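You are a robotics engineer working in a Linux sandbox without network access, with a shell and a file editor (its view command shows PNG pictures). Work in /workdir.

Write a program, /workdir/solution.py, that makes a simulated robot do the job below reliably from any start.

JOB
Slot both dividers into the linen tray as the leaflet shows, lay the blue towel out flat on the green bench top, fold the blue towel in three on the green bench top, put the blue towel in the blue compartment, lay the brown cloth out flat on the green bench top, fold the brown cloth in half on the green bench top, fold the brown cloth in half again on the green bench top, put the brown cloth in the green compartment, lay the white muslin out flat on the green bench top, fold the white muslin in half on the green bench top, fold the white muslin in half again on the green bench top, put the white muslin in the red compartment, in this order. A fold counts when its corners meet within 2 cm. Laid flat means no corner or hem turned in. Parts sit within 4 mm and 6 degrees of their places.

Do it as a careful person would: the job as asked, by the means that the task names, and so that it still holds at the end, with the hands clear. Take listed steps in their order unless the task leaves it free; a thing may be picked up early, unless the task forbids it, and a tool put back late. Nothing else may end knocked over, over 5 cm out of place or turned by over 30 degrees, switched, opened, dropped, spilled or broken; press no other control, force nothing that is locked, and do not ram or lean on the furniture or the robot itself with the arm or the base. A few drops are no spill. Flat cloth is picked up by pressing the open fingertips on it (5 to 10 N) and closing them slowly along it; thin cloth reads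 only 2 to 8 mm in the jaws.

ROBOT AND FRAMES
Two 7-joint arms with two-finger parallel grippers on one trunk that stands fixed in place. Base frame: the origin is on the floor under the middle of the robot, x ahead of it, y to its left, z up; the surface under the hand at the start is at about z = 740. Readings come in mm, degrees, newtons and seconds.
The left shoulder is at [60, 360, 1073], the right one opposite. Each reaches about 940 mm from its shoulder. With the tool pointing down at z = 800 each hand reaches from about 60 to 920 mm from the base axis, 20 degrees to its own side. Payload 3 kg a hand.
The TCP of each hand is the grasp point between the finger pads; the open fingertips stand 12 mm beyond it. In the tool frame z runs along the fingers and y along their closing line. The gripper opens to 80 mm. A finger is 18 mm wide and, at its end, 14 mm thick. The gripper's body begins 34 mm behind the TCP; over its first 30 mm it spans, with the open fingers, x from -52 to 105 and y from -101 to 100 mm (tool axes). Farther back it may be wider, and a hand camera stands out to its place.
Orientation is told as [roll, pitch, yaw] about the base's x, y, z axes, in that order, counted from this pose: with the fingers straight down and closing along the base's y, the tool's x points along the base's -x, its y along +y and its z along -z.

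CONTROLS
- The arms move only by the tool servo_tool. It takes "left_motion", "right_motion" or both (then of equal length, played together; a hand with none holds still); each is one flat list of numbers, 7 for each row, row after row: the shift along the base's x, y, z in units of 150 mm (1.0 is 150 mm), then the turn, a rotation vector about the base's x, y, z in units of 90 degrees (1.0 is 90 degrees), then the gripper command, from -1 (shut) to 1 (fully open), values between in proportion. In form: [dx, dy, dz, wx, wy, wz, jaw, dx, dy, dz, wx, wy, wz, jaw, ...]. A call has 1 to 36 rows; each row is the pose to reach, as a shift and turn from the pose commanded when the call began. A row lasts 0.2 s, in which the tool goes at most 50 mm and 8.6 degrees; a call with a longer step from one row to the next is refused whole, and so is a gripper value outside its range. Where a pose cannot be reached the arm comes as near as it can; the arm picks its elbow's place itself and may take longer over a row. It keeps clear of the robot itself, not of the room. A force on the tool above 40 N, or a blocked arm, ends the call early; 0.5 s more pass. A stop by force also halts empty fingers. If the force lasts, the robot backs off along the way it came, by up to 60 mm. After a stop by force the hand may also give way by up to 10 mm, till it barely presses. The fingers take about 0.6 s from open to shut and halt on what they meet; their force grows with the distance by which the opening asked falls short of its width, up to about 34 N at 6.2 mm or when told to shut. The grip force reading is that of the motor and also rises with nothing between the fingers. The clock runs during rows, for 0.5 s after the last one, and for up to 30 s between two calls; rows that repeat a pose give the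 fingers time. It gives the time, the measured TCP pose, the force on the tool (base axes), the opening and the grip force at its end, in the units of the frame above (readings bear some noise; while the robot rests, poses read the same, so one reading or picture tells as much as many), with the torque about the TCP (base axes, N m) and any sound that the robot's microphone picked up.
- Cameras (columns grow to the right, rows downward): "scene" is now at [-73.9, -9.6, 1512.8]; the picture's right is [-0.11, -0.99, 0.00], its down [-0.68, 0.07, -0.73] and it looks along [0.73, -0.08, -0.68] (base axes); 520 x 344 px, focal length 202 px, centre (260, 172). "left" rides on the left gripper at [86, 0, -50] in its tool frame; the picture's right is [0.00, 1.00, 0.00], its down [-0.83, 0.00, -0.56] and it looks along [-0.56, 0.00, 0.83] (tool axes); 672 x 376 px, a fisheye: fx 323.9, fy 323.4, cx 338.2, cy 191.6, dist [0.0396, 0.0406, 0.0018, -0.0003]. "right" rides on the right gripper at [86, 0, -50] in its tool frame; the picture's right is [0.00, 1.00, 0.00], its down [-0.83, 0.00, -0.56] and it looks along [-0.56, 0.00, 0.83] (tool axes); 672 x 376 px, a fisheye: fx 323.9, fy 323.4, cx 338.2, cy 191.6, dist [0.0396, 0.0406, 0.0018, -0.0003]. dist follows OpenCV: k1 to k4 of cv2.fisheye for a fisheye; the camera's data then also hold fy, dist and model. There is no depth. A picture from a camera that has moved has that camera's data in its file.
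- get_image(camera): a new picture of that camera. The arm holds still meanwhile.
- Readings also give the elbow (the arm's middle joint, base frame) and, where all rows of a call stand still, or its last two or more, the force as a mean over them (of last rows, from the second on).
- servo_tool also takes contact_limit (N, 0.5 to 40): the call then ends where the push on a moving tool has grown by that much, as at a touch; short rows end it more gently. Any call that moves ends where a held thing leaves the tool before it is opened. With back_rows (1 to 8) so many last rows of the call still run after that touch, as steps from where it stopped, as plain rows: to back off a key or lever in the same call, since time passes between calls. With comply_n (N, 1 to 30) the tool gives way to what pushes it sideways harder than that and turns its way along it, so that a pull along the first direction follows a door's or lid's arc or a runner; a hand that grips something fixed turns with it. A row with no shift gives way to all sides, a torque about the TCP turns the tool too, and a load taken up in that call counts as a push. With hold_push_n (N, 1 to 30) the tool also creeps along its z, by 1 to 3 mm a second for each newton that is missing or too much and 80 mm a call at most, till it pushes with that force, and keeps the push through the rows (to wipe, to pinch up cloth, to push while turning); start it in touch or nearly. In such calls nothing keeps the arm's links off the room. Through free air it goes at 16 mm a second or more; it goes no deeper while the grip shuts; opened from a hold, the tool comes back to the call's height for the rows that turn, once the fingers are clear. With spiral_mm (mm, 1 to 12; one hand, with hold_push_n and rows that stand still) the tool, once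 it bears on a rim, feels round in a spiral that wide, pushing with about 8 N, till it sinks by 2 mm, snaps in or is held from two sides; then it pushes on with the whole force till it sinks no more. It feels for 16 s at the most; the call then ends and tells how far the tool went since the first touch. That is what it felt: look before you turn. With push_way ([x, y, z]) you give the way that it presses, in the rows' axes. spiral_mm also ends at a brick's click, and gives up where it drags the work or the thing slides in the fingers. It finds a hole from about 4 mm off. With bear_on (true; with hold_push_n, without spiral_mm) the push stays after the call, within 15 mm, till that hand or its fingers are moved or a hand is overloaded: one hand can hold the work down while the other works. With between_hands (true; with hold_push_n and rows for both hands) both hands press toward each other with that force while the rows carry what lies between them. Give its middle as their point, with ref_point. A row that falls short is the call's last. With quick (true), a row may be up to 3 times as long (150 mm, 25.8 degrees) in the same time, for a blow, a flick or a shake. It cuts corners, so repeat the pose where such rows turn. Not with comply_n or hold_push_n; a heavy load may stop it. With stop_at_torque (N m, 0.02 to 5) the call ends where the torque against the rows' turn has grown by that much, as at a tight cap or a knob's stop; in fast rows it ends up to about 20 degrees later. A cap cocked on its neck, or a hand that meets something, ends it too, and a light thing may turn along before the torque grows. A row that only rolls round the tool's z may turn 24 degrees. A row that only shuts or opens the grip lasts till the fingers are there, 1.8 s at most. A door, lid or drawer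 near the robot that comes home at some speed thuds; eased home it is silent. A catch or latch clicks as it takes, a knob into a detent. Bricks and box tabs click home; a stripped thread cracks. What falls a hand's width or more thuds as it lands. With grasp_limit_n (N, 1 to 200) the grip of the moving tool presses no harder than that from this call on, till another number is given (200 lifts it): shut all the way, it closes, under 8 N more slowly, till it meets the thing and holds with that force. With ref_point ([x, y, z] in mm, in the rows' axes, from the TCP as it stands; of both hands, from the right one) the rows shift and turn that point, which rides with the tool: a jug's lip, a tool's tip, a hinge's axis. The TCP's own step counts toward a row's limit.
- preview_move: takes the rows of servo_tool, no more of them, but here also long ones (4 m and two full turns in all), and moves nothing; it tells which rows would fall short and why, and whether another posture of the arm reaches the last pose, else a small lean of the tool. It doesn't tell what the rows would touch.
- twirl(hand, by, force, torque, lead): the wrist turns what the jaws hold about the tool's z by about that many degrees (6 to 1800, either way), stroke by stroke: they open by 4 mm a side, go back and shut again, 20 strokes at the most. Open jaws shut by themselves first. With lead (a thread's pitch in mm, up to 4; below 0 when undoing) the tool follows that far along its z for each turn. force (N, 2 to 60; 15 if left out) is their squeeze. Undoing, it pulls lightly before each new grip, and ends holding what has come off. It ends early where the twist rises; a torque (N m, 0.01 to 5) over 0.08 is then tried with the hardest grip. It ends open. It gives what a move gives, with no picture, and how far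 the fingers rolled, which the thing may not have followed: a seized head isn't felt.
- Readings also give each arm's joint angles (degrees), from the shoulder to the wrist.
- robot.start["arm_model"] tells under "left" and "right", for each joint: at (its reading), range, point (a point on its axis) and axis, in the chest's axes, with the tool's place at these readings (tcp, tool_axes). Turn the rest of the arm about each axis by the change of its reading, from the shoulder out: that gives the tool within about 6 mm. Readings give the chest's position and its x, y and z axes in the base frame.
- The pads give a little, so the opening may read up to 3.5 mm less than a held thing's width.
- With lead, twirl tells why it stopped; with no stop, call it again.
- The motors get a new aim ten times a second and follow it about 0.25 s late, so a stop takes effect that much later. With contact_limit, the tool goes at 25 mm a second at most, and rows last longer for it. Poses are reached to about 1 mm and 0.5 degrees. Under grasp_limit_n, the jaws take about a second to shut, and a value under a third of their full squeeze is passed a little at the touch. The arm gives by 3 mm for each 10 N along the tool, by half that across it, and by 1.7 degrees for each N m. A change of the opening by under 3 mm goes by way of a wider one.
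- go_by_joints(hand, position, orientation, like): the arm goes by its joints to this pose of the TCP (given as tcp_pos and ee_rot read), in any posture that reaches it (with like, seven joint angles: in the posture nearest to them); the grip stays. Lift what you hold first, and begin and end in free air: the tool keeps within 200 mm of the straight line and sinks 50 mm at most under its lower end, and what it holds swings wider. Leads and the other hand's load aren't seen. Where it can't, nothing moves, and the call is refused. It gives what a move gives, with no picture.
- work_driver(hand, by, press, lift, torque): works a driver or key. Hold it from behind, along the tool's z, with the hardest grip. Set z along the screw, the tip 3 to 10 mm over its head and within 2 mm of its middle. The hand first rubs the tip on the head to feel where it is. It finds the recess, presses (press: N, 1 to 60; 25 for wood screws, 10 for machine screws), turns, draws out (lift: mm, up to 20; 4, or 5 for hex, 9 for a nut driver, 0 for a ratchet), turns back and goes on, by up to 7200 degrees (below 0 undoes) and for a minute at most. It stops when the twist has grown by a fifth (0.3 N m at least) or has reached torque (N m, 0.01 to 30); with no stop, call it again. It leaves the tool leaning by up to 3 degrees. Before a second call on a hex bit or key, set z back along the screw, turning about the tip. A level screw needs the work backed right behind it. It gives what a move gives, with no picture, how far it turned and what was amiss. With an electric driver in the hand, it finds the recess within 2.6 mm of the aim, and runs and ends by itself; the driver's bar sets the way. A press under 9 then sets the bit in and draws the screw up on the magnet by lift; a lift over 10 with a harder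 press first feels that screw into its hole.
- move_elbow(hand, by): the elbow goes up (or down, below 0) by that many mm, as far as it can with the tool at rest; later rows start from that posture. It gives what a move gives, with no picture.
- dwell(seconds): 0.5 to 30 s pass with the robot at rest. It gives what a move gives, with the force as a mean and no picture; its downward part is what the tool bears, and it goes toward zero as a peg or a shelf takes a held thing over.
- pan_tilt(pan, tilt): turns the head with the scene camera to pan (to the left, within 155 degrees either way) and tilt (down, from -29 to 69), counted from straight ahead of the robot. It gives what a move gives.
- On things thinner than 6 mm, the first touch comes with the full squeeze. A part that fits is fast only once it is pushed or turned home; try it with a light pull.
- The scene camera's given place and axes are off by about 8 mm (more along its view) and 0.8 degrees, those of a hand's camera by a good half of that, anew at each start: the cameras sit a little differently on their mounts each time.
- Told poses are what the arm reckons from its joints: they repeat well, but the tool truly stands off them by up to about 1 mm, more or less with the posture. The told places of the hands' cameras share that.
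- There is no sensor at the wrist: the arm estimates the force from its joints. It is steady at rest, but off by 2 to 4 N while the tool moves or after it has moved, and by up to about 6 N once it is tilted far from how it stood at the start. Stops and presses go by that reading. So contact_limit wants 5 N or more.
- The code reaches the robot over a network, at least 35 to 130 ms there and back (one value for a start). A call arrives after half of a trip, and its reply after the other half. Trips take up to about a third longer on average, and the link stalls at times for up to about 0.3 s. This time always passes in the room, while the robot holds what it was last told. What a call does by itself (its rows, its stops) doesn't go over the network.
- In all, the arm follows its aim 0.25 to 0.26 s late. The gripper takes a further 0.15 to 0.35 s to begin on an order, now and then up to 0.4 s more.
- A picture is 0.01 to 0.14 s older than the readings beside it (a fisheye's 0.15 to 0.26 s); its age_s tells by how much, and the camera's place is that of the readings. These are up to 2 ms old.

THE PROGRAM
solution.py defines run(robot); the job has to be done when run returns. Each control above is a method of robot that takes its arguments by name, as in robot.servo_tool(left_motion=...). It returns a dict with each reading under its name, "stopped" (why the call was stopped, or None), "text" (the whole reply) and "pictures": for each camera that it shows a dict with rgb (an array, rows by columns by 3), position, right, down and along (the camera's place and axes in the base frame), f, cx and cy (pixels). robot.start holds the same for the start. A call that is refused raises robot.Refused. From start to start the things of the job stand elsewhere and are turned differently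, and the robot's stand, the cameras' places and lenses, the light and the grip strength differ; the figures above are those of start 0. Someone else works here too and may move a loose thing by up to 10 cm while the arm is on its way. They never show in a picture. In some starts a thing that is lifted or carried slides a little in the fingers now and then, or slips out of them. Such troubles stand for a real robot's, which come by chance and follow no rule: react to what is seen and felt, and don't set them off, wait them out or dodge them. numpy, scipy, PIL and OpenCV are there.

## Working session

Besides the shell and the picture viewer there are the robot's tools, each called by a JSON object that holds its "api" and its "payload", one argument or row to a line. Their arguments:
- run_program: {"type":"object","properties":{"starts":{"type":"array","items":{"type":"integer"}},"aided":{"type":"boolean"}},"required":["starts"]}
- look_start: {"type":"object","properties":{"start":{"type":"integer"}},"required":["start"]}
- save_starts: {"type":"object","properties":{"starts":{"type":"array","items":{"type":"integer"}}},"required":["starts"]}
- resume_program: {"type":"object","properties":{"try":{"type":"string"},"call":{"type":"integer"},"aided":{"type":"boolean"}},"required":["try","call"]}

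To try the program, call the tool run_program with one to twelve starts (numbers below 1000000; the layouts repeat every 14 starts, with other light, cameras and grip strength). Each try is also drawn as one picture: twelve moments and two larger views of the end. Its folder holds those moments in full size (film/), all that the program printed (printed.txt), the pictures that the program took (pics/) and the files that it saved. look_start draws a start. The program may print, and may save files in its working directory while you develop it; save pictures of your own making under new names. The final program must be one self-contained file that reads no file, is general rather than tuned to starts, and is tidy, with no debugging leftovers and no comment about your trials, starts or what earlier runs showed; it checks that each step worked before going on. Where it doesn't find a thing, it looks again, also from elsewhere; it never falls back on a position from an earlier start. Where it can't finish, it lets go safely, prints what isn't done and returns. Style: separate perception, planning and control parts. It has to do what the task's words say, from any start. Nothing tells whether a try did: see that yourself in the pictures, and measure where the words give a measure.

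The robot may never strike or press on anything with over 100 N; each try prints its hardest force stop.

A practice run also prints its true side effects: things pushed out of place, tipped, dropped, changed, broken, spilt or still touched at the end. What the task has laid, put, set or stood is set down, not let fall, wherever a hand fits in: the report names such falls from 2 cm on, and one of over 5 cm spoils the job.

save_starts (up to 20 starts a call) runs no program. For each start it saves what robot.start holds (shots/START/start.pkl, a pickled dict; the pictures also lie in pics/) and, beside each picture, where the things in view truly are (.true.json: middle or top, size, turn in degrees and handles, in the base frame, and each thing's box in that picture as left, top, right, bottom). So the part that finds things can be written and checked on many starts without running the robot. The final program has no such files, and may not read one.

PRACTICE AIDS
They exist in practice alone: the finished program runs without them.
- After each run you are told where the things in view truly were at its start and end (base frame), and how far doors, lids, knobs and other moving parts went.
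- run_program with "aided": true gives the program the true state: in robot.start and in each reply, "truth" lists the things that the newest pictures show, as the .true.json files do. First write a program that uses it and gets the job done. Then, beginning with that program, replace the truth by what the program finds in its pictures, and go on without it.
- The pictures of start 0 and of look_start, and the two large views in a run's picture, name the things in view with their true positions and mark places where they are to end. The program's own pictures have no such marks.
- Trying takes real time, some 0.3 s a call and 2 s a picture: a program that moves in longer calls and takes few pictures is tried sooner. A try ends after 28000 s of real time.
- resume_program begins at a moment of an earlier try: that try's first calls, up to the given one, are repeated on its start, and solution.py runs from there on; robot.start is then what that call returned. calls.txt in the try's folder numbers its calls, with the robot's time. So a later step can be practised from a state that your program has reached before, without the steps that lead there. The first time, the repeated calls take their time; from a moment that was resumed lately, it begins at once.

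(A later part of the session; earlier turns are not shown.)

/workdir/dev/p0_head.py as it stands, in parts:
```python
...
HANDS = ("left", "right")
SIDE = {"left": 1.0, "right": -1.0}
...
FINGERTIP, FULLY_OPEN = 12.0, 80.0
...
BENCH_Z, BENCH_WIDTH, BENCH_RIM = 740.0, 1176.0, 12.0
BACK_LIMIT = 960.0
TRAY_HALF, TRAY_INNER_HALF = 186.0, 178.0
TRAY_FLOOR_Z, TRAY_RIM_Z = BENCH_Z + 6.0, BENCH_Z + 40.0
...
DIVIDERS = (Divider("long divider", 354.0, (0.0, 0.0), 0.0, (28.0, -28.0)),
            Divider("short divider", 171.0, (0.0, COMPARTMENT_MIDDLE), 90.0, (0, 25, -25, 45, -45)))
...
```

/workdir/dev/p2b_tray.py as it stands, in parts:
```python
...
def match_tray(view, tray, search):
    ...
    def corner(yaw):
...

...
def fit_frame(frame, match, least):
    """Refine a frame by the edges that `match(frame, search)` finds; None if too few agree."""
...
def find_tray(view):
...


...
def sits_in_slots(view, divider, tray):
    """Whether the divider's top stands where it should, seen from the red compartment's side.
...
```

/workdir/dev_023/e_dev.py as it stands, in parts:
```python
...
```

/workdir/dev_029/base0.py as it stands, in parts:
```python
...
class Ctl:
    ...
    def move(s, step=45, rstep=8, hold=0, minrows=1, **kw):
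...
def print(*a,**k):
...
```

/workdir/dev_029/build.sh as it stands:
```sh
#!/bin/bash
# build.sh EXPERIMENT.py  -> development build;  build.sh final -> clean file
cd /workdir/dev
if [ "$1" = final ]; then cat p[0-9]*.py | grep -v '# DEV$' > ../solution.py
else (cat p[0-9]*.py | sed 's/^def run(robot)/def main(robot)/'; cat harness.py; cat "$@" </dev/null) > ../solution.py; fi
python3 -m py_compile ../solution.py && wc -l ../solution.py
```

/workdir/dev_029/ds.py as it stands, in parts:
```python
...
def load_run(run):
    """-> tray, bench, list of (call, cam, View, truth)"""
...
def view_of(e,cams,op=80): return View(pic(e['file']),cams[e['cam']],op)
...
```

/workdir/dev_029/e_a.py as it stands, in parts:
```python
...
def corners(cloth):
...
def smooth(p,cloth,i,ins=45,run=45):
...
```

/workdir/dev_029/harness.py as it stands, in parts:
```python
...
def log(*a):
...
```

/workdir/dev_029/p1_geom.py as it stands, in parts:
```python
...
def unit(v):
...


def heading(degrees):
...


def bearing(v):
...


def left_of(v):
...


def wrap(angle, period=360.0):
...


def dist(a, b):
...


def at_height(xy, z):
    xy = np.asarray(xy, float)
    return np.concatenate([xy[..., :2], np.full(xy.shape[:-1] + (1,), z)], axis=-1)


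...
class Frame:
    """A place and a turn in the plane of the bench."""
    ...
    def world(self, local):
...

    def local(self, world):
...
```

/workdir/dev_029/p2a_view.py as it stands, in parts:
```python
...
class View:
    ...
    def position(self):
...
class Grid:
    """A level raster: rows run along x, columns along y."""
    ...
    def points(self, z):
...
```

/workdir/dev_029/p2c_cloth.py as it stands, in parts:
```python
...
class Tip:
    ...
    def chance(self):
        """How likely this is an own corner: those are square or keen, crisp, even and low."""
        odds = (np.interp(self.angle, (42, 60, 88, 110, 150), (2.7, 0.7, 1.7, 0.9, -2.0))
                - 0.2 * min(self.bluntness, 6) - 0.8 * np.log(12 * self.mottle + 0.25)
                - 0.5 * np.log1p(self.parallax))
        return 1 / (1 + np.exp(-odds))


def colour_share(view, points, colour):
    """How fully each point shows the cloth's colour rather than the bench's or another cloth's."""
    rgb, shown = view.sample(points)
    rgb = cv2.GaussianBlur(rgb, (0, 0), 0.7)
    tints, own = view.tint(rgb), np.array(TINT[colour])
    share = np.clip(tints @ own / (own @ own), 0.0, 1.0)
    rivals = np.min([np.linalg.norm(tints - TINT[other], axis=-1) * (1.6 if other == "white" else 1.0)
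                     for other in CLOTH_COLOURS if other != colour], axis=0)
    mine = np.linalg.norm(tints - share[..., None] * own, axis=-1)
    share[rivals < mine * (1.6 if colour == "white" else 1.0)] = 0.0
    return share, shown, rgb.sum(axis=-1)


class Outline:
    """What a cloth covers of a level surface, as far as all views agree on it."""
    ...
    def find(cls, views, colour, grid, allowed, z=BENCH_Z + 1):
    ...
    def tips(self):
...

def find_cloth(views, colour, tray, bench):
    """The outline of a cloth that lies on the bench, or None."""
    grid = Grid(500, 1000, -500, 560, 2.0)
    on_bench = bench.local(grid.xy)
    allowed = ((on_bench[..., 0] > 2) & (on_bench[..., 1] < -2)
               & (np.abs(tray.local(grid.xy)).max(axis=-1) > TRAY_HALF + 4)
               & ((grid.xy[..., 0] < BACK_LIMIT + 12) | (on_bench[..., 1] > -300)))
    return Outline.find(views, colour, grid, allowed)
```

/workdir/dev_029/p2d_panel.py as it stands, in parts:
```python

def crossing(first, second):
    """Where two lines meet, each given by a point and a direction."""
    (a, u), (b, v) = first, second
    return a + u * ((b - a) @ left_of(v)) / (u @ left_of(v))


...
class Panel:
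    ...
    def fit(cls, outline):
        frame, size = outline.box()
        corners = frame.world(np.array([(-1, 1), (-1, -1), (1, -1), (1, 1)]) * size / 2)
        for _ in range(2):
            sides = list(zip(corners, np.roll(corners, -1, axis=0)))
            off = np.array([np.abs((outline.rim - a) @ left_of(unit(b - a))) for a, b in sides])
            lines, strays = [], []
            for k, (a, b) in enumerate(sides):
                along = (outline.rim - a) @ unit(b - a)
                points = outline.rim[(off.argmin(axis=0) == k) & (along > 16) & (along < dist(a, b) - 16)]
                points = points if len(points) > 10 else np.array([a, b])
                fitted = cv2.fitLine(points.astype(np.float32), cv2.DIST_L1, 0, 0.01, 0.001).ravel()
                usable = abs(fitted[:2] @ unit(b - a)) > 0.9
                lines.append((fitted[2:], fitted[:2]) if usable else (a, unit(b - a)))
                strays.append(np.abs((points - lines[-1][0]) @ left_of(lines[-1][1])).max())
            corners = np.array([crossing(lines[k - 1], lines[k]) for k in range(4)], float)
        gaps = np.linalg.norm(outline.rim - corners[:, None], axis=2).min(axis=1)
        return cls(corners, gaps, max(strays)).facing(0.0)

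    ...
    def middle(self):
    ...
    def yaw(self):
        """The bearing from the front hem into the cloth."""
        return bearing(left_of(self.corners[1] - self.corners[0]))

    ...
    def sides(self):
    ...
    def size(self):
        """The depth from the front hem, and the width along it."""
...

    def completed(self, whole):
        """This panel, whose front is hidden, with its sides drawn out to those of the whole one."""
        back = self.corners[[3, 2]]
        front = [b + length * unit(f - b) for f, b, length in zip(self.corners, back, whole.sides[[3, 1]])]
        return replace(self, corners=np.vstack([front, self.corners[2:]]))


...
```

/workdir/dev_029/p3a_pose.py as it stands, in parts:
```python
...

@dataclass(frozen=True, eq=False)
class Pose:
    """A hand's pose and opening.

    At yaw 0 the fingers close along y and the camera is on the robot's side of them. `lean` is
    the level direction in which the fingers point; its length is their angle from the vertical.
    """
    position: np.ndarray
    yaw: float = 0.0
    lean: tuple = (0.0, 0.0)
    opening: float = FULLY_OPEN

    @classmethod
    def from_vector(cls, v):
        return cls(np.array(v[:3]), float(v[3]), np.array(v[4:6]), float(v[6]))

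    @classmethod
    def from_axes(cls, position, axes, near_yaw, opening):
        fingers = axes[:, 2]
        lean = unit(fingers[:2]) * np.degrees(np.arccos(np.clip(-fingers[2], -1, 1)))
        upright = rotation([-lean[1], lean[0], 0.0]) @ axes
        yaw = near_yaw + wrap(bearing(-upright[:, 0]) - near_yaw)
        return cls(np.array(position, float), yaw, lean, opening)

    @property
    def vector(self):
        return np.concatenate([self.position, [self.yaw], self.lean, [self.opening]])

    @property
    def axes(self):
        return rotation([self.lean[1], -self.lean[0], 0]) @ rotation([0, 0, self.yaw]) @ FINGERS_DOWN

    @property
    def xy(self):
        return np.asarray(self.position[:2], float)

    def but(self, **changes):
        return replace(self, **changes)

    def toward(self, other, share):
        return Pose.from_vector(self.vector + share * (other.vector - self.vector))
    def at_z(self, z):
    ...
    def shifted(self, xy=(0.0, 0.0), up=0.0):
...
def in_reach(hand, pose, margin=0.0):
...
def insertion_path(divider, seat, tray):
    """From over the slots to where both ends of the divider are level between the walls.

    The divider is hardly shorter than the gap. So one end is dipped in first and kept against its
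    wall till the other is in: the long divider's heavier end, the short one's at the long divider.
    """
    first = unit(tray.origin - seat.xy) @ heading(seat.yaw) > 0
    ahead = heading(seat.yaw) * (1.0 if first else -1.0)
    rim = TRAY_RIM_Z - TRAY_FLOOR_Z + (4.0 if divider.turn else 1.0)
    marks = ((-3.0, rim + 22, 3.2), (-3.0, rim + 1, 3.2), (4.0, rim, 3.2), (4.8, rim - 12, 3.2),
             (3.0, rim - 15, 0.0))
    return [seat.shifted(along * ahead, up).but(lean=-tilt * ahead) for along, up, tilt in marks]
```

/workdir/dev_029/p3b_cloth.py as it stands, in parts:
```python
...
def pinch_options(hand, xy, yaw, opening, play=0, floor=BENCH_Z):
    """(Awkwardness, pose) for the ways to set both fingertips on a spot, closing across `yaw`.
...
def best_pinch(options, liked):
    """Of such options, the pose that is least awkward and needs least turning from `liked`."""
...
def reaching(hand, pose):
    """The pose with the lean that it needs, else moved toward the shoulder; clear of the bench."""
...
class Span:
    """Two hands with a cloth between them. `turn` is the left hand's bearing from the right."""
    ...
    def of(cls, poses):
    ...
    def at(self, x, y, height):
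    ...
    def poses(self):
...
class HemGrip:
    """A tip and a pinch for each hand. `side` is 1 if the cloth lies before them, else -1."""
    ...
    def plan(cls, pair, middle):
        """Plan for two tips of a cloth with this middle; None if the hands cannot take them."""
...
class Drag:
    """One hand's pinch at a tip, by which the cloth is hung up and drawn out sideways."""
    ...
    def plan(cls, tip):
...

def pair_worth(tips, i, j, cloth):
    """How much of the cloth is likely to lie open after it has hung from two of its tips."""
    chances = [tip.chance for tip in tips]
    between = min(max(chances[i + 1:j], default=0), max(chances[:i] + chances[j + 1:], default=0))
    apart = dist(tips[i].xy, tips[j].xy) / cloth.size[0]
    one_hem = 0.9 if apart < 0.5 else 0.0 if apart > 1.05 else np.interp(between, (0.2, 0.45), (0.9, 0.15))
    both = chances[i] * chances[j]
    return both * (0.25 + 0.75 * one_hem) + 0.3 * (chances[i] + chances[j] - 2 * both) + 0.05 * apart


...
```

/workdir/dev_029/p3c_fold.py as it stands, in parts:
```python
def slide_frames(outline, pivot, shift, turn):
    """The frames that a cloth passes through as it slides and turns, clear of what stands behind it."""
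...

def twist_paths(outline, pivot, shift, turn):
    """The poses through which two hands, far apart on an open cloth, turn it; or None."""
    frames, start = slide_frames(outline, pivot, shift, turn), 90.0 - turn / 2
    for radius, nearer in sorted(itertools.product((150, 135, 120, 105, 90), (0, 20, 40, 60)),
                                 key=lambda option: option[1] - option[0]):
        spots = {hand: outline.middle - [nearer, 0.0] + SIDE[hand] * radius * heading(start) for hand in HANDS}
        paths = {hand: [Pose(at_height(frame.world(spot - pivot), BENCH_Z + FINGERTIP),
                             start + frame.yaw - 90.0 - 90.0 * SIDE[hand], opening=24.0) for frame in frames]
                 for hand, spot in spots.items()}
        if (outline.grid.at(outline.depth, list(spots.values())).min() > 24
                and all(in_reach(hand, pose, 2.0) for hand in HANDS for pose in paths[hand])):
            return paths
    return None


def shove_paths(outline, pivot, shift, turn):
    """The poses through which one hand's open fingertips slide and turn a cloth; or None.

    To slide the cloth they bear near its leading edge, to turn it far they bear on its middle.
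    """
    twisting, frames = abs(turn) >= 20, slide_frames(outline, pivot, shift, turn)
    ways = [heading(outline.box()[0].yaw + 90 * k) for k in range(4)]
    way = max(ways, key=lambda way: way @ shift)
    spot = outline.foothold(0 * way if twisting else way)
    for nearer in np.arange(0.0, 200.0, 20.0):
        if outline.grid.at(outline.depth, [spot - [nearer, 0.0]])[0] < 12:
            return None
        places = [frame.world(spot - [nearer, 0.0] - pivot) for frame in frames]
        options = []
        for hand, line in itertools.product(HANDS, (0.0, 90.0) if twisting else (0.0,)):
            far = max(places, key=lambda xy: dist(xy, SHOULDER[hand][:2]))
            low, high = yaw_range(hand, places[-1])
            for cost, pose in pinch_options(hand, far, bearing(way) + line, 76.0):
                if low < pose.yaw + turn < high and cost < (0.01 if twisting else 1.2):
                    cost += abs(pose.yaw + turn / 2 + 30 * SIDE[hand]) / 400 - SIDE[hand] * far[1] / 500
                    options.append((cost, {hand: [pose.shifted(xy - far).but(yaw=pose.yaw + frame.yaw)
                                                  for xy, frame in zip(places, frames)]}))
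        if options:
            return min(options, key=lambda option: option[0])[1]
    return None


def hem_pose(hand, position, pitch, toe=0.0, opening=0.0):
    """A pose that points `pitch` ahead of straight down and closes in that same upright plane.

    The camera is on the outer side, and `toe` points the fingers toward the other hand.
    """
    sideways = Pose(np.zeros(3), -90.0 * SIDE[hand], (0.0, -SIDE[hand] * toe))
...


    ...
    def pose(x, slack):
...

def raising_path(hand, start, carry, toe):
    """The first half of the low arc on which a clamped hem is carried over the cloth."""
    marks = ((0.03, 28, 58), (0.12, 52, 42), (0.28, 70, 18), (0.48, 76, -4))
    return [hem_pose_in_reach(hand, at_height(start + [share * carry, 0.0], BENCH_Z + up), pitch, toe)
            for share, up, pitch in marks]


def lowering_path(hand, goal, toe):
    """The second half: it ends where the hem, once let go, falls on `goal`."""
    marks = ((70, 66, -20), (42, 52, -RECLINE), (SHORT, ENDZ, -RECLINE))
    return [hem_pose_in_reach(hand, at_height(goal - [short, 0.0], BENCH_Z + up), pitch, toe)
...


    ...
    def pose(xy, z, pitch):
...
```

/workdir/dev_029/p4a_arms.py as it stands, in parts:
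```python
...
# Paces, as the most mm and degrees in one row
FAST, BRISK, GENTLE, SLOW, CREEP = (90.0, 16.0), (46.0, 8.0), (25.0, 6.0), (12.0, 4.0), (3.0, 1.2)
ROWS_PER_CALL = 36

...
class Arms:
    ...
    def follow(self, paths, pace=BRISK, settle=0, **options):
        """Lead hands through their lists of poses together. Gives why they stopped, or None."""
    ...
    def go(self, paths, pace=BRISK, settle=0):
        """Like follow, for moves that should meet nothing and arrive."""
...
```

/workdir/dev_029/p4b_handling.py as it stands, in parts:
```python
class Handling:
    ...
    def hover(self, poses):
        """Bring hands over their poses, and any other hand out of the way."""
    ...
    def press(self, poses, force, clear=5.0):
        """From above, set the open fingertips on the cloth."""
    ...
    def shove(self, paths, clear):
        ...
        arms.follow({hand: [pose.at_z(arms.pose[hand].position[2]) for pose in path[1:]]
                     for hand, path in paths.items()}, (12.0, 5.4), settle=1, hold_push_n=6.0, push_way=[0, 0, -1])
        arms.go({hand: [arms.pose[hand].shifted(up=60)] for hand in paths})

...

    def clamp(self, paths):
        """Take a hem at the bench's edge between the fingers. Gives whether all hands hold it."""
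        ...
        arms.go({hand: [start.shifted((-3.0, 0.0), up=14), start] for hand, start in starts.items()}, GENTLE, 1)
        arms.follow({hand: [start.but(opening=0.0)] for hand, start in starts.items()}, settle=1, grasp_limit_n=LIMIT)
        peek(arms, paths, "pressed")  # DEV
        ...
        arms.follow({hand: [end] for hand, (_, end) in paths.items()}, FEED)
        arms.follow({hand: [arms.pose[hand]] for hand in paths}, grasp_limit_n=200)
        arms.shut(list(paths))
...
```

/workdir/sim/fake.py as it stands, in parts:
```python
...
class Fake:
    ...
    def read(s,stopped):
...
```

```bash
d=$(ls -dt /tmp/bash_jobs.*/* | sed -n 2p); ls -la $d; grep -l "hardly shorter" -r /tmp 2>/dev/null | head; grep -n "def overview_poses" /workdir/dev/p*.py; cat /workdir/sim/t3.py | head -30; sed -n 60,120p /workdir/sim/fake.py | cut -c1-220
```

```text
total 156
drwxr-xr-x 13 agent agent  4096 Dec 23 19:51 .
drwxr-xr-x 22 root  root   4096 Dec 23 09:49 ..
drwxr-xr-x  2 agent agent  4096 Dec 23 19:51 __pycache__
drwxr-xr-x  2 agent agent  4096 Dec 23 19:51 dev
drwxr-xr-x  2 agent agent  4096 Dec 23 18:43 dev_023
drwxr-xr-x  2 agent agent  4096 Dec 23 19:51 dev_029
drwxr-xr-x  2 agent agent  4096 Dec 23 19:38 ds
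drwxr-xr-x  2 agent agent  4096 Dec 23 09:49 pics
drwxr-xr-x 95 agent agent  4096 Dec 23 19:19 runs
drwxr-xr-x 16 agent agent  4096 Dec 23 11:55 shots
drwxr-xr-x  2 agent agent  4096 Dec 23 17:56 sim
-rw-r--r--  1 agent agent 95302 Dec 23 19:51 solution.py
drwxr-xr-x  3 agent agent  4096 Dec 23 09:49 start0
drwxr-xr-x  2 agent agent  4096 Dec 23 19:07 v
/workdir/dev/p3b_cloth.py:3:def overview_poses(middle_y=0.0):
from fake import *
import traceback
G=program('e_dev.py','e_j.py'); blue=sys.argv[1]=='b'; cloth=G['CLOTHS'][0 if blue else 1]
w=World(size=(.29,.41) if blue else (.27,.27),young=5e4,solver='CG'); w.set(w.rest+[-10,-100,0]); f=Fake(w,cloth.name,cloth.colour); f.LAYERS=True; p=workplace(G,f)
c=G['ClothWork'](p,cloth); p.look_at_tray=lambda q:None
if sys.argv[2]=='u':
    crumple(w,4); w.set(w.V+[50,100,0]); c.lay_flat()
else:
    G['Handling'].clamp=lambda s,P,f=G['Handling'].clamp:f(s,P) or True
    q=G['Panel'].fit(c.look()).lengthwise(0)
    try: c.fold(q,0.655)
    except G['Setback'] as e: print(e)
    c.stow(G['Panel'].fit(c.look()))
                        i=s.H.index(h); q=R.from_matrix(s.cmd[h][1]).as_quat(scalar_first=True); d.mocap_pos[i]=s.cmd[h][0]/1e3; d.mocap_quat[i]=q; a=w.m.jnt_qposadr[w.m.body(h).jntadr[0]]; d.qpos[a:a+3]=d.mocap_pos[i]; 
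                        d.ctrl[2*i:2*i+2]=s.cmd[h][2]/2e3; d.joint(h+'1').qpos=d.joint(h+'-1').qpos=s.cmd[h][2]/2e3
                tick()
                H=getattr(s,'held',{})
                if contact_limit and len(H)==2 and all(H[h][0] for h in H) and any(np.linalg.norm(w.V[a[0]]-w.V[b[0]])>np.linalg.norm(w.rest[a[0]]-w.rest[b[0]]) for a in H['left'][0] for b in H['right'][0]): stopped='tau
                if not quick and not hold_push_n and step>0.01 and j<n and any(np.linalg.norm(s.force(h))-np.linalg.norm(F0[h])>(contact_limit or 60) for h in rows) and t>.1 and (j>0 or t>.19): stopped='stopped by force'
            last={h:goal[h][:6] for h in rows}
            if stopped:
                for _ in range(25): tick()
                break
        return s.read(stopped)
    LAYERS=False
    def carry(s,dt):
        w=s.w; d=w.d; V=w.V; s.held=getattr(s,'held',{})
        for h in s.H:
            b=d.body(h); A=b.xmat.reshape(3,3); op=d.joint(h+'1').qpos[0]*1e3; tips=[b.xpos*1e3+A@[0,k*(op+4),12] for k in (1,-1)]; pressed=s.force(h)[2]>2.5 and b.xpos[2]<.765
            if h not in s.held and pressed:
                H=[]
                for k,t in zip((1,-1),tips):
                    r=np.linalg.norm(V[:,:2]-t[:2],axis=1); c=np.flatnonzero((r<20)&(V[:,2]<t[2]+9))
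                    if not len(c): continue
                    top=c[V[c,2]>V[c,2].max()-1.0]; i=top[np.argmin(r[top])]; ids=[i]
                    if s.LAYERS:
                        for j in c[np.argsort(r[c])]:
                            if all(np.linalg.norm(w.rest[j]-w.rest[q])>42 for q in ids): ids.append(j)
                    H+=[(j,k,(V[j]-b.xpos*1e3)@A,op) for j in ids if j not in [q[0] for q in H]]
                s.held[h]=(H,op>3)
            if h in s.held:
                H,pinching=s.held[h]; shut=s.cmd[h][2]<1
                if (not pressed and not (pinching and shut)):
                    for j,*_ in H: w.m.dof_armature[w.dof[j]:w.dof[j]+3]=0
                    del s.held[h]; continue
                for j,k,L,op0 in H:
                    f=(op-1.4)/(op0-1.4) if pinching else 1; goal=b.xpos*1e3+A@[L[0],L[1]*f+k*1.3*(1-f),L[2]]; goal[2]=max(goal[2],740.9)
                    w.m.dof_armature[w.dof[j]:w.dof[j]+3]=5.; d.qvel[w.dof[j]:w.dof[j]+3]=(goal-V[j])/1e3/dt*.8
    def snap(s): s.film.append((s.w.V.copy(),[(s.w.d.geom_xpos[g]*1e3,s.w.d.geom_xmat[g].reshape(3,3).copy(),s.w.m.geom_size[g]*1e3) for g in range(s.w.m.ngeom) if s.w.m.geom_contype[g]==2]))
    def get_image(s,camera):
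        r=s.read(None)
        if camera=='scene': s.snap(); return r
        b=s.w.d.body(camera); A=b.xmat.reshape(3,3); pos=b.xpos*1e3+A@[86,0,-50]; C=A@CAMAX
        def px(P):
            q=(P-pos)@C; rad=np.maximum(np.hypot(q[...,0],q[...,1]),1e-9); a=np.arctan2(rad,q[...,2]); return q[...,:2]*(a/rad*324)[...,None]+[338,191]-.5
        im=np.empty((752,1344,3),np.uint8); im[:]=BENCH; paint(im,s.w.V,s.w.tri,lambda P:px(P)*2+.5,pos,COL[s.colour])
        im=cv2.resize(im,(672,376),interpolation=cv2.INTER_AREA)+s.rng.normal(0,1,(376,672,3))
        r['pictures']={camera:dict(rgb=np.clip(im,0,255),position=pos,right=C[:,0],down=C[:,1],along=C[:,2],f=324.,cx=338.,cy=191.,model='fisheye',dist=[0,0,0,0])}; return r
def paint(im,V,tri,px,eye,col,wire=False,boxes=()):
    T=V[tri]; N=np.cross(T[:,1]-T[:,0],T[:,2]-T[:,0]); N/=np.linalg.norm(N,axis=1,keepdims=True)+1e-9; c=T.mean(1); front=np.sum(N*(eye-c),1)>0; N[~front]*=-1
    sh=.5+.5*np.clip(N@[-.3,.3,.9],0,1)/.9; P=(px(T)*16).astype(np.int32); key=np.linalg.norm(c-eye,axis=1) if wire else -c[:,2]
    for i in np.argsort(-key):
        cv2.fillConvexPoly(im,P[i],tuple(map(float,(col if front[i] or not wire else col[::-1])*sh[i])),8,4)
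        if wire: cv2.polylines(im,[P[i]],True,tuple(map(float,col*.55)),1,cv2.LINE_AA,4)
    for p,A,z in boxes:
        K=p+np.array([[a,b,c] for a in(-1,1) for b in(-1,1) for c in(-1,1)])*z@A.T; cv2.polylines(im,[cv2.convexHull(px(K).astype(np.int32))],True,(0,0,0),1)
def sheet(path,rows,tri,size=190,span=520,elev=50):
    out=[]; e=np.radians(elev); up=np.array([np.sin(e),0,np.cos(e)]); right=np.array([0,-1.,0]); fw=np.array([np.cos(e),0,-np.sin(e)])
    for row in rows:
        r=[]
        for V,boxes in row:
            c=(V.max(0)+V.min(0))/2; im=np.full((size,size,3),235,np.uint8); px=lambda P:np.stack([(P-c)@right,-(P-c)@up],-1)*size/span+size/2
            paint(im,V,tri,px,c-1e5*fw,COL['blue']*1.3,True,boxes); im[:,0]=im[0]=0; r.append(im)
        out.append(np.hstack(r))
```

```bash
cd /workdir/dev; cat > ed.py <<'E'
def sub(f,a,b):
    s=open(f).read()
    if s.count(a)!=1: print('!! SUB FAILED',f,repr(a[:70]),s.count(a)); return
    open(f,'w').write(s.replace(a,b))
def cut(f,a,b,new):
    s=open(f).read()
    try: i=s.index(a); j=s.index(b,i) if b else len(s)
    except ValueError: print('!! CUT FAILED',f,repr(a[:70]),repr(b)); open('/tmp/failed_cut.txt','w').write(new); return
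    open(f,'w').write(s[:i]+new+s[j:])
E
python3 - <<'E'
from ed import *
cut('p3a_pose.py','    The divider is hardly shorter',None,'''    The divider is hardly shorter than the gap. So one end is dipped in first and kept against its
    wall till the other is in: the long divider's heavier end, the short one's at the long divider.
    On the way down it weaves a little, so that an end which meets a rib drops into the slot.
    """
    first = unit(tray.origin - seat.xy) @ heading(seat.yaw) > 0
    ahead = heading(seat.yaw) * (1.0 if first else -1.0)
    rim = TRAY_RIM_Z - TRAY_FLOOR_Z + (4.0 if divider.turn else 1.0)
    marks = [(-3.0, 0.0, rim + 22, 3.2)]
    marks += [(np.interp(up, (-6, -1, 2), (4.5, 4.0, -3.0)), 2.0 * (-1) ** k, rim + up, 3.2)
              for k, up in enumerate(np.arange(13.0, -14.0, -2.0))]
    marks += [(3.0, 0.0, rim - 16, 0.0)]
    return [seat.shifted(along * ahead + across * left_of(ahead), up).but(lean=-tilt * ahead)
            for along, across, up, tilt in marks]
''')
cut('p2c_cloth.py','        odds = (np.interp(self.angle','def colour_share','''        return logistic(np.interp(self.angle, (42, 60, 88, 110, 150), (5.0, 3.2, 2.5, 0.7, -1.2))
                        - 0.4 * min(self.bluntness, 6) - 0.8 * np.log(12 * self.mottle + 0.25)
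                        - 0.55 * np.log1p(self.parallax))


''')
sub('p1_geom.py','def at_height','''def logistic(odds):
    return float(1 / (1 + np.exp(-odds)))


def at_height''')
cut('p2c_cloth.py','def find_cloth',None,'''def sight_limit(colour):
    """How near a cloth can be seen, in the bench's frame: a brown one is lost on the wooden rim."""
    return 2.0 if colour == "brown" else 4.0 - BENCH_RIM


def find_cloth(views, colour, tray, bench):
    """The outline of a cloth that lies on the bench, or None."""
    grid = Grid(500, 1000, -500, 560, 2.0)
    on_bench = bench.local(grid.xy)
    allowed = ((on_bench[..., 0] > sight_limit(colour)) & (on_bench[..., 1] < -2)
               & (np.abs(tray.local(grid.xy)).max(axis=-1) > TRAY_HALF + 4)
               & ((grid.xy[..., 0] < BACK_LIMIT + 10) | (on_bench[..., 1] > -300)))
    return Outline.find(views, colour, grid, allowed)
''')
sub('p2d_panel.py','''        """The bearing from the front hem into the cloth."""
        return bearing(left_of(self.corners[1] - self.corners[0]))''','''        """The bearing from the front hem's middle to the back hem's."""
        return bearing(self.corners[2:].mean(axis=0) - self.corners[:2].mean(axis=0))''')
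cut('p2d_panel.py','    def completed',None,'''    def completed(self, depth):
        """This panel, whose front is hidden, with its sides drawn out to that depth."""
        front = [back + depth * unit(front - back) for front, back in zip(self.corners, self.corners[[3, 2]])]
        return replace(self, corners=np.vstack([front, self.corners[2:]]))


def find_back_corners(views, colour, expected, width):
    """The left and the right end of a cloth's far edge, seen while its front is held up; or None."""
    grid = Grid(expected[0] - 65, expected[0] + 45, expected[1] - width / 2 - 45, expected[1] + width / 2 + 45, 2.0)
    outline = Outline.find(views, colour, grid, True)
    if outline is None:
        return None
    rim = outline.rim
    back = rim[(rim[:, 0] > outline.middle[0]) & (np.abs(rim[:, 1] - outline.middle[1]) < width / 2 - 22)]
    if len(back) < 10 or back[:, 0].max() > expected[0] + 41:
        return None
    origin, direction = sturdy_line(back)
    frame = Frame(origin, wrap(bearing(left_of(direction)), 180.0))
    behind, aside = frame.local(rim).T
    ends = [aside[(np.abs(behind + 26) < 12) & (side * aside > width / 2 - 30)] for side in (1, -1)]
    if min(map(len, ends)) < 5 or abs(np.median(ends[0]) - np.median(ends[1]) - width) > 25:
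        return None
    return frame.world([(0.0, np.median(end)) for end in ends])
''')
sub('p2d_panel.py','''                fitted = cv2.fitLine(points.astype(np.float32), cv2.DIST_L1, 0, 0.01, 0.001).ravel()
                usable = abs(fitted[:2] @ unit(b - a)) > 0.9
                lines.append((fitted[2:], fitted[:2]) if usable else (a, unit(b - a)))
''','''                line = sturdy_line(points)
                lines.append(line if abs(line[1] @ unit(b - a)) > 0.9 else (a, unit(b - a)))
''')
sub('p2d_panel.py','def crossing','''def sturdy_line(points):
    """A point and the direction of the line that most of the points keep to."""
    fitted = cv2.fitLine(points.astype(np.float32), cv2.DIST_L1, 0, 0.01, 0.001).ravel().astype(float)
    return fitted[2:], fitted[:2]


def crossing''')
cut('p3b_cloth.py','def pair_worth',None,'''@dataclass(frozen=True, eq=False)
class Shove:
    """A shift of a cloth, and a turn about its middle."""
    shift: np.ndarray
    turn: float

    @classmethod
    def offering(cls, pair, outline, middle_y, fairly_open):
        """The shove that brings two tips level before the hands; for an open cloth, to its front."""
        ends = np.array([tip.xy for tip in pair]) - outline.middle
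        across = left_of(ends[1] - ends[0])
        turn = wrap(-bearing(-across * np.sign(across @ ends[0])), 360.0 if fairly_open else 180.0)
        turn = wrap(turn, 180.0) if abs(turn) > 140 else turn
        turn = turn if abs(turn) >= 20 else 0.0
        turned = Frame(np.zeros(2), turn)
        reach, front = turned.world(ends)[:, 0], turned.world(outline.rim - outline.middle)[:, 0].min()
        x = max(np.clip(715.0, 585 - reach.min(), 872 - reach.max()), (480 if fairly_open else 535) - front)
        return cls(np.array([x, middle_y]) - outline.middle, turn)

    @property
    def is_slight(self):
        return self.turn == 0 and np.linalg.norm(self.shift) < 25


def hem_chance(outline, tips, i, j, cloth):
    """How likely two tips are the ends of one hem.

    A rim that runs straight between them for a hem's length speaks for it. It speaks against it
    if they are too far apart, or if a likely corner lies between them on both sides.
    """
    chances, first, last = [tip.chance for tip in tips], tips[i], tips[j]
    between = min(max(chances[i + 1:j], default=0), max(chances[:i] + chances[j + 1:], default=0))
    off = np.abs(np.roll(outline.rim - first.xy, -first.index, axis=0) @ left_of(unit(last.xy - first.xy)))
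    stray = min(part.max() for part in np.split(off, [last.index - first.index]))
    apart = dist(first.xy, last.xy)
    misfit = min(abs(apart + 6 - side) for side in cloth.size)
    return logistic(np.log(chances[i] * chances[j]) + 1.8 * outline.area / np.prod(cloth.size) - 0.1
                    + 1.5 * np.exp(-(misfit / 14) ** 2 - (stray / 22) ** 2) - 0.25 * np.log1p(stray / 15)
                    - 2.8 * between - 0.16 * max(apart - cloth.size[0], 0.0))


def spreading_moves(outline, tips, cloth, tried, middle_y):
    """(Worth, move) for opening a cloth further, best first.

    `tried` lists where tips lie that have been taken in vain, singly or as a pair.
    """
    def freshness(chosen):
        return np.prod([0.25 if all(any(dist(tip.xy, xy) < 45 for tip in chosen) for xy in places) else 1.0
                        for places in tried])

    fairly_open = outline.area > 0.62 * np.prod(cloth.size)
    moves = [((0.05 + 0.1 * tip.chance) * freshness([tip]), Drag.plan(tip)) for tip in tips]
    for i, j in itertools.combinations(range(len(tips)), 2):
        pair = tips[i], tips[j]
        worth = (hem_chance(outline, tips, i, j, cloth) + 0.06 * (pair[0].chance + pair[1].chance)) * freshness(pair)
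        grip, shove = HemGrip.plan(pair, outline.middle), Shove.offering(pair, outline, middle_y, fairly_open)
        if grip:
            moves.append((worth * 0.96 ** grip.awkwardness * (0.93 if grip.side > 0 else 1.0), grip))
        if dist(pair[0].xy, pair[1].xy) > 160 and not shove.is_slight:
            moves.append((worth * (0.76 - abs(shove.turn) / 2000), shove))
    return sorted((move for move in moves if move[1] is not None), key=lambda move: -move[0])


def level_span(xy, height, gap):
    """A span along y whose fingers close across it, with the cameras on the outer sides."""
    return Span(at_height(xy, BENCH_Z + height), 90.0, gap, np.array([-90.0, 90.0]))


def levelling_path(pinches, middle_y):
    """From the pinches to a level span just above the bench; gives the steps and that span."""
    start = Span.of(pinches)
    level = level_span(np.clip(start.middle[:2], (590, middle_y - 25), (770, middle_y + 60)), 48,
                       max(start.gap - 12, 135.0))
    clear = {hand: pose.shifted(up=25).but(opening=0.0) for hand, pose in pinches.items()}
    raised = start.at(*start.middle[:2], 48)
    return [clear] + [raised.toward(level, share).poses() for share in np.linspace(0.2, 1, 5)], level


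def laying_path(ends, way, drop, run_up):
    """From where a cloth hangs free, brush its lower hem on the bench, and draw it out to `ends`."""
    marks = [(drop + run_up + 15, drop + 35)]
    marks += [((drop + run_up) * share, (drop - 12) * share ** 0.9) for share in np.linspace(1, 0, 7)]
    return [{hand: reaching(hand, end.shifted(-behind * way)
                            .at_z(max(BENCH_Z + FINGERTIP + height, end.position[2])))
             for hand, end in ends.items()} for behind, height in marks]
''')
cut('p3c_fold.py','def twist_paths','def shove_paths','''def paired_paths(outline, pivot, frames, ahead=0.0):
    """The poses in which two hands, far apart on an open cloth, take it through frames; or None."""
    start = 90.0 - frames[-1].yaw / 2
    for radius, nearer in sorted(itertools.product((150, 135, 120, 105, 90, 75), (0, 20, 40, 60)),
                                 key=lambda option: option[1] - option[0]):
        spots = {hand: outline.middle + [ahead - nearer, 0.0] + SIDE[hand] * radius * heading(start)
                 for hand in HANDS}
        paths = {hand: [Pose(at_height(frame.world(spot - pivot), BENCH_Z + FINGERTIP),
                             start + frame.yaw - 90.0 - 90.0 * SIDE[hand], opening=24.0) for frame in frames]
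                 for hand, spot in spots.items()}
        if (outline.grid.at(outline.depth, list(spots.values())).min() > 24
                and all(in_reach(hand, pose, 2.0) and pose.xy[0] > 552 for hand in HANDS for pose in paths[hand])):
            return paths
    return None


def twist_paths(outline, pivot, shift, turn):
    return paired_paths(outline, pivot, slide_frames(outline, pivot, shift, turn))


def ironing_paths(outline, shift):
    """Two hands' poses for sliding a cloth's front over the bench's edge, and back to `shift`.

    What is tucked under falls open there, and the edge smooths it as it comes back.
    """
    frames = [Frame(outline.middle + [x, 0.0], 0.0) for x in (0.0, -70.0)] + [Frame(outline.middle + shift, 0.0)]
    return paired_paths(outline, outline.middle, frames, np.ptp(outline.rim[:, 0]) / 6)


def smoothing_path(corner, middle):
    """A hand and its poses for stroking a raised corner down with the shut fingers; or None."""
    hand, outward = "left" if corner[1] > middle[1] else "right", unit(corner - middle)
    end = best_pinch(pinch_options(hand, corner - 14 * outward, bearing(outward), 0.0, play=90), 0.0)
    return end and (hand, end.shifted(-42 * outward), end)


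''')
sub('p3c_fold.py','def hem_pose(','''# Taking a hem at the bench's edge: the hand's pitch, how far in the upper fingertip bears, and
# how far the lower one keeps from the edge
CLAMP_PITCH, BITE, EDGE_CLEARANCE = 55.0, 21.0, 2.5


def hem_pose(''')
sub('p3c_fold.py','((70, 66, -20), (42, 52, -RECLINE), (SHORT, ENDZ, -RECLINE))','((70, 66, -20), (42, 52, -28), (28, 40, -28))')
sub('p3c_fold.py','''def raising_path(hand, start, carry, toe):
    """The first half of the low arc on which a clamped hem is carried over the cloth."""
    marks = ((0.03, 28, 58), (0.12, 52, 42), (0.28, 70, 18), (0.48, 76, -4))''','''def raising_path(hand, start, share, depth, toe):
    """The first half of the low arc on which a clamped hem is carried over that share of the depth.

    It ends where the camera sees the cloth's far edge.
    """
    marks = ((0.03, 28, 58), (0.12, 52, 42), (0.28, 70, 18), (0.48, 76, -4) if share == 1 else (0.6, 78, 14))''')
sub('p3c_fold.py','''at_height(start + [share * carry, 0.0], BENCH_Z + up), pitch, toe)
            for share, up, pitch in marks]''','''at_height(start + [done * share * depth, 0.0], BENCH_Z + up), pitch, toe)
            for done, up, pitch in marks]''')
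sub('p4b_handling.py','    def clamp(','''    def smooth(self, hand, start, end):
        """Stroke along just above the cloth, and press on it at the stroke's end."""
        arms = self.arms
        self.hover({hand: start})
        arms.go({hand: [start.shifted(up=5)]}, GENTLE)
        self.press({hand: end}, 7.0)
        arms.go({hand: [arms.pose[hand].shifted(up=60)]})

    def clamp(''')
cut('p4b_handling.py','''        arms.follow({hand: [start.but(opening=0.0)] for''','''        arms.follow({hand: [arms.pose[hand]] for hand in paths}, grasp''','''        arms.follow({hand: [start.but(opening=0.0)] for hand, start in starts.items()}, settle=1, grasp_limit_n=10)
        arms.follow({hand: [end] for hand, (_, end) in paths.items()}, FEED)
''')
sub('p4a_arms.py','''FAST, BRISK, GENTLE, SLOW, CREEP = (90.0, 16.0), (46.0, 8.0), (25.0, 6.0), (12.0, 4.0), (3.0, 1.2)
''','''FAST, BRISK, STEADY, GENTLE = (90.0, 16.0), (46.0, 8.0), (35.0, 8.0), (24.0, 8.0)
SLOW, CREEP, FEED = (12.0, 5.4), (3.0, 1.2), (1.4, 1.0)
''')
sub('p4b_handling.py','(12.0, 5.4), settle','SLOW, settle')
E
./build.sh e_dev.py e_j.py; cd ..; python3 dev/t_sit.py >/dev/null; cat > /tmp/t.py <<'E'
exec(open('/workdir/dev/t_sit.py').read().split('ims=[]')[0])
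for run in sorted(glob.glob('runs/023_*'))+sorted(glob.glob('runs/015_start[0-3]')):
    tray,bench,cams,es=load_run(run); o=''
    for e in es:
        if e['cam']!='right' or 'long divider' not in e['truth']: continue
        v=view_of(e,cams,36)
        if abs(v.position[2]-1070)>12 or abs(v.position[1]-tray.origin[1]-160)>25 or v.position[0]>680: continue
        t=fit_frame(tray,lambda f,s:match_tray(v,f,s),60) or find_tray(v)
        for d in DIVIDERS: o+=' %d%d'%(sits_in_slots(v,d,t),abs(e['truth'][d.name]['centre'][2]-767)<2)
    print(run[5:],o)
E
python3 /tmp/t.py; sed -n '/^def program/,$p' sim/fake.py | cut -c1-260
```

```text
2092 ../solution.py
023_start0  00 00 00 00 11 00 11 01
023_start1  11 00 01 11
023_start10  11 00 11 11
023_start11  11 00 11 11
023_start2  11 00 11 00 11 00 01 00 11 00 11 00 11 11
023_start3  11 00 01 00 11 11
023_start4  11 00 11 11
023_start5  11 00 11 11
023_start6  11 00 11 11
023_start7  11 00 11 00 11 11
023_start8  11 00 11 00 11 00 11 11
023_start9  00 00 00 00 00 00 11 00 11 00 11 00 11 01
015_start0  11 00 11 11
015_start1  00 00 00 00 00 00 00 00 11 00 11 01
015_start2  00 00 01 00 11 00 11 11
015_start3  00 00 00 00 11 00 01 00 11 11
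def program(*extra,logfile=None):
    import glob
    G={'__name__':'prog'}
    if not hasattr(program,'n'): program.n=0
    for f in sorted(glob.glob('/workdir/dev/p[0-9]*.py'))+['/workdir/dev/'+e for e in extra]: exec(compile(open(f).read(),f,'exec'),G)
    return G
def workplace(G,fake,out=sys.stdout):
    np.set_printoptions(precision=1,suppress=True,linewidth=220)
    G['log']=lambda *a:print(f'[{fake.w.d.time:4.0f}]',*a,file=out,flush=True)
    def truth(name,key=None):
        t=fake.truth()[0]
        return np.array(t[key]) if key else (np.array(t['own_corners']).astype(int).tolist(),float(t['lies_open']),t['top_z'])
    G['truth']=truth; p=G['Workplace'](fake); p.tray=G['Frame'](np.array([756.,-575]),0.); p.bench=G['Frame'](np.array([540.,393]),0.)
    for c in p.eyes.cameras.values(): c.bench_chroma=np.log(BENCH+4)[::2]-np.log(BENCH+4)[1]
    return p
if __name__=='__main__':
    rows=[]
    for young in (1e4,5e4,2e5):
        r=[]
        for seed in range(5): w=World(young=young); crumple(w,seed); r.append((w.V.copy(),())); print(young,Fake(w,'','blue').truth()[0]['lies_open'],w.V[:,2].max().round(),end='; ')
        rows.append(r)
    sheet('/workdir/v/m.png',rows,w.tri,elev=80,span=400)
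```

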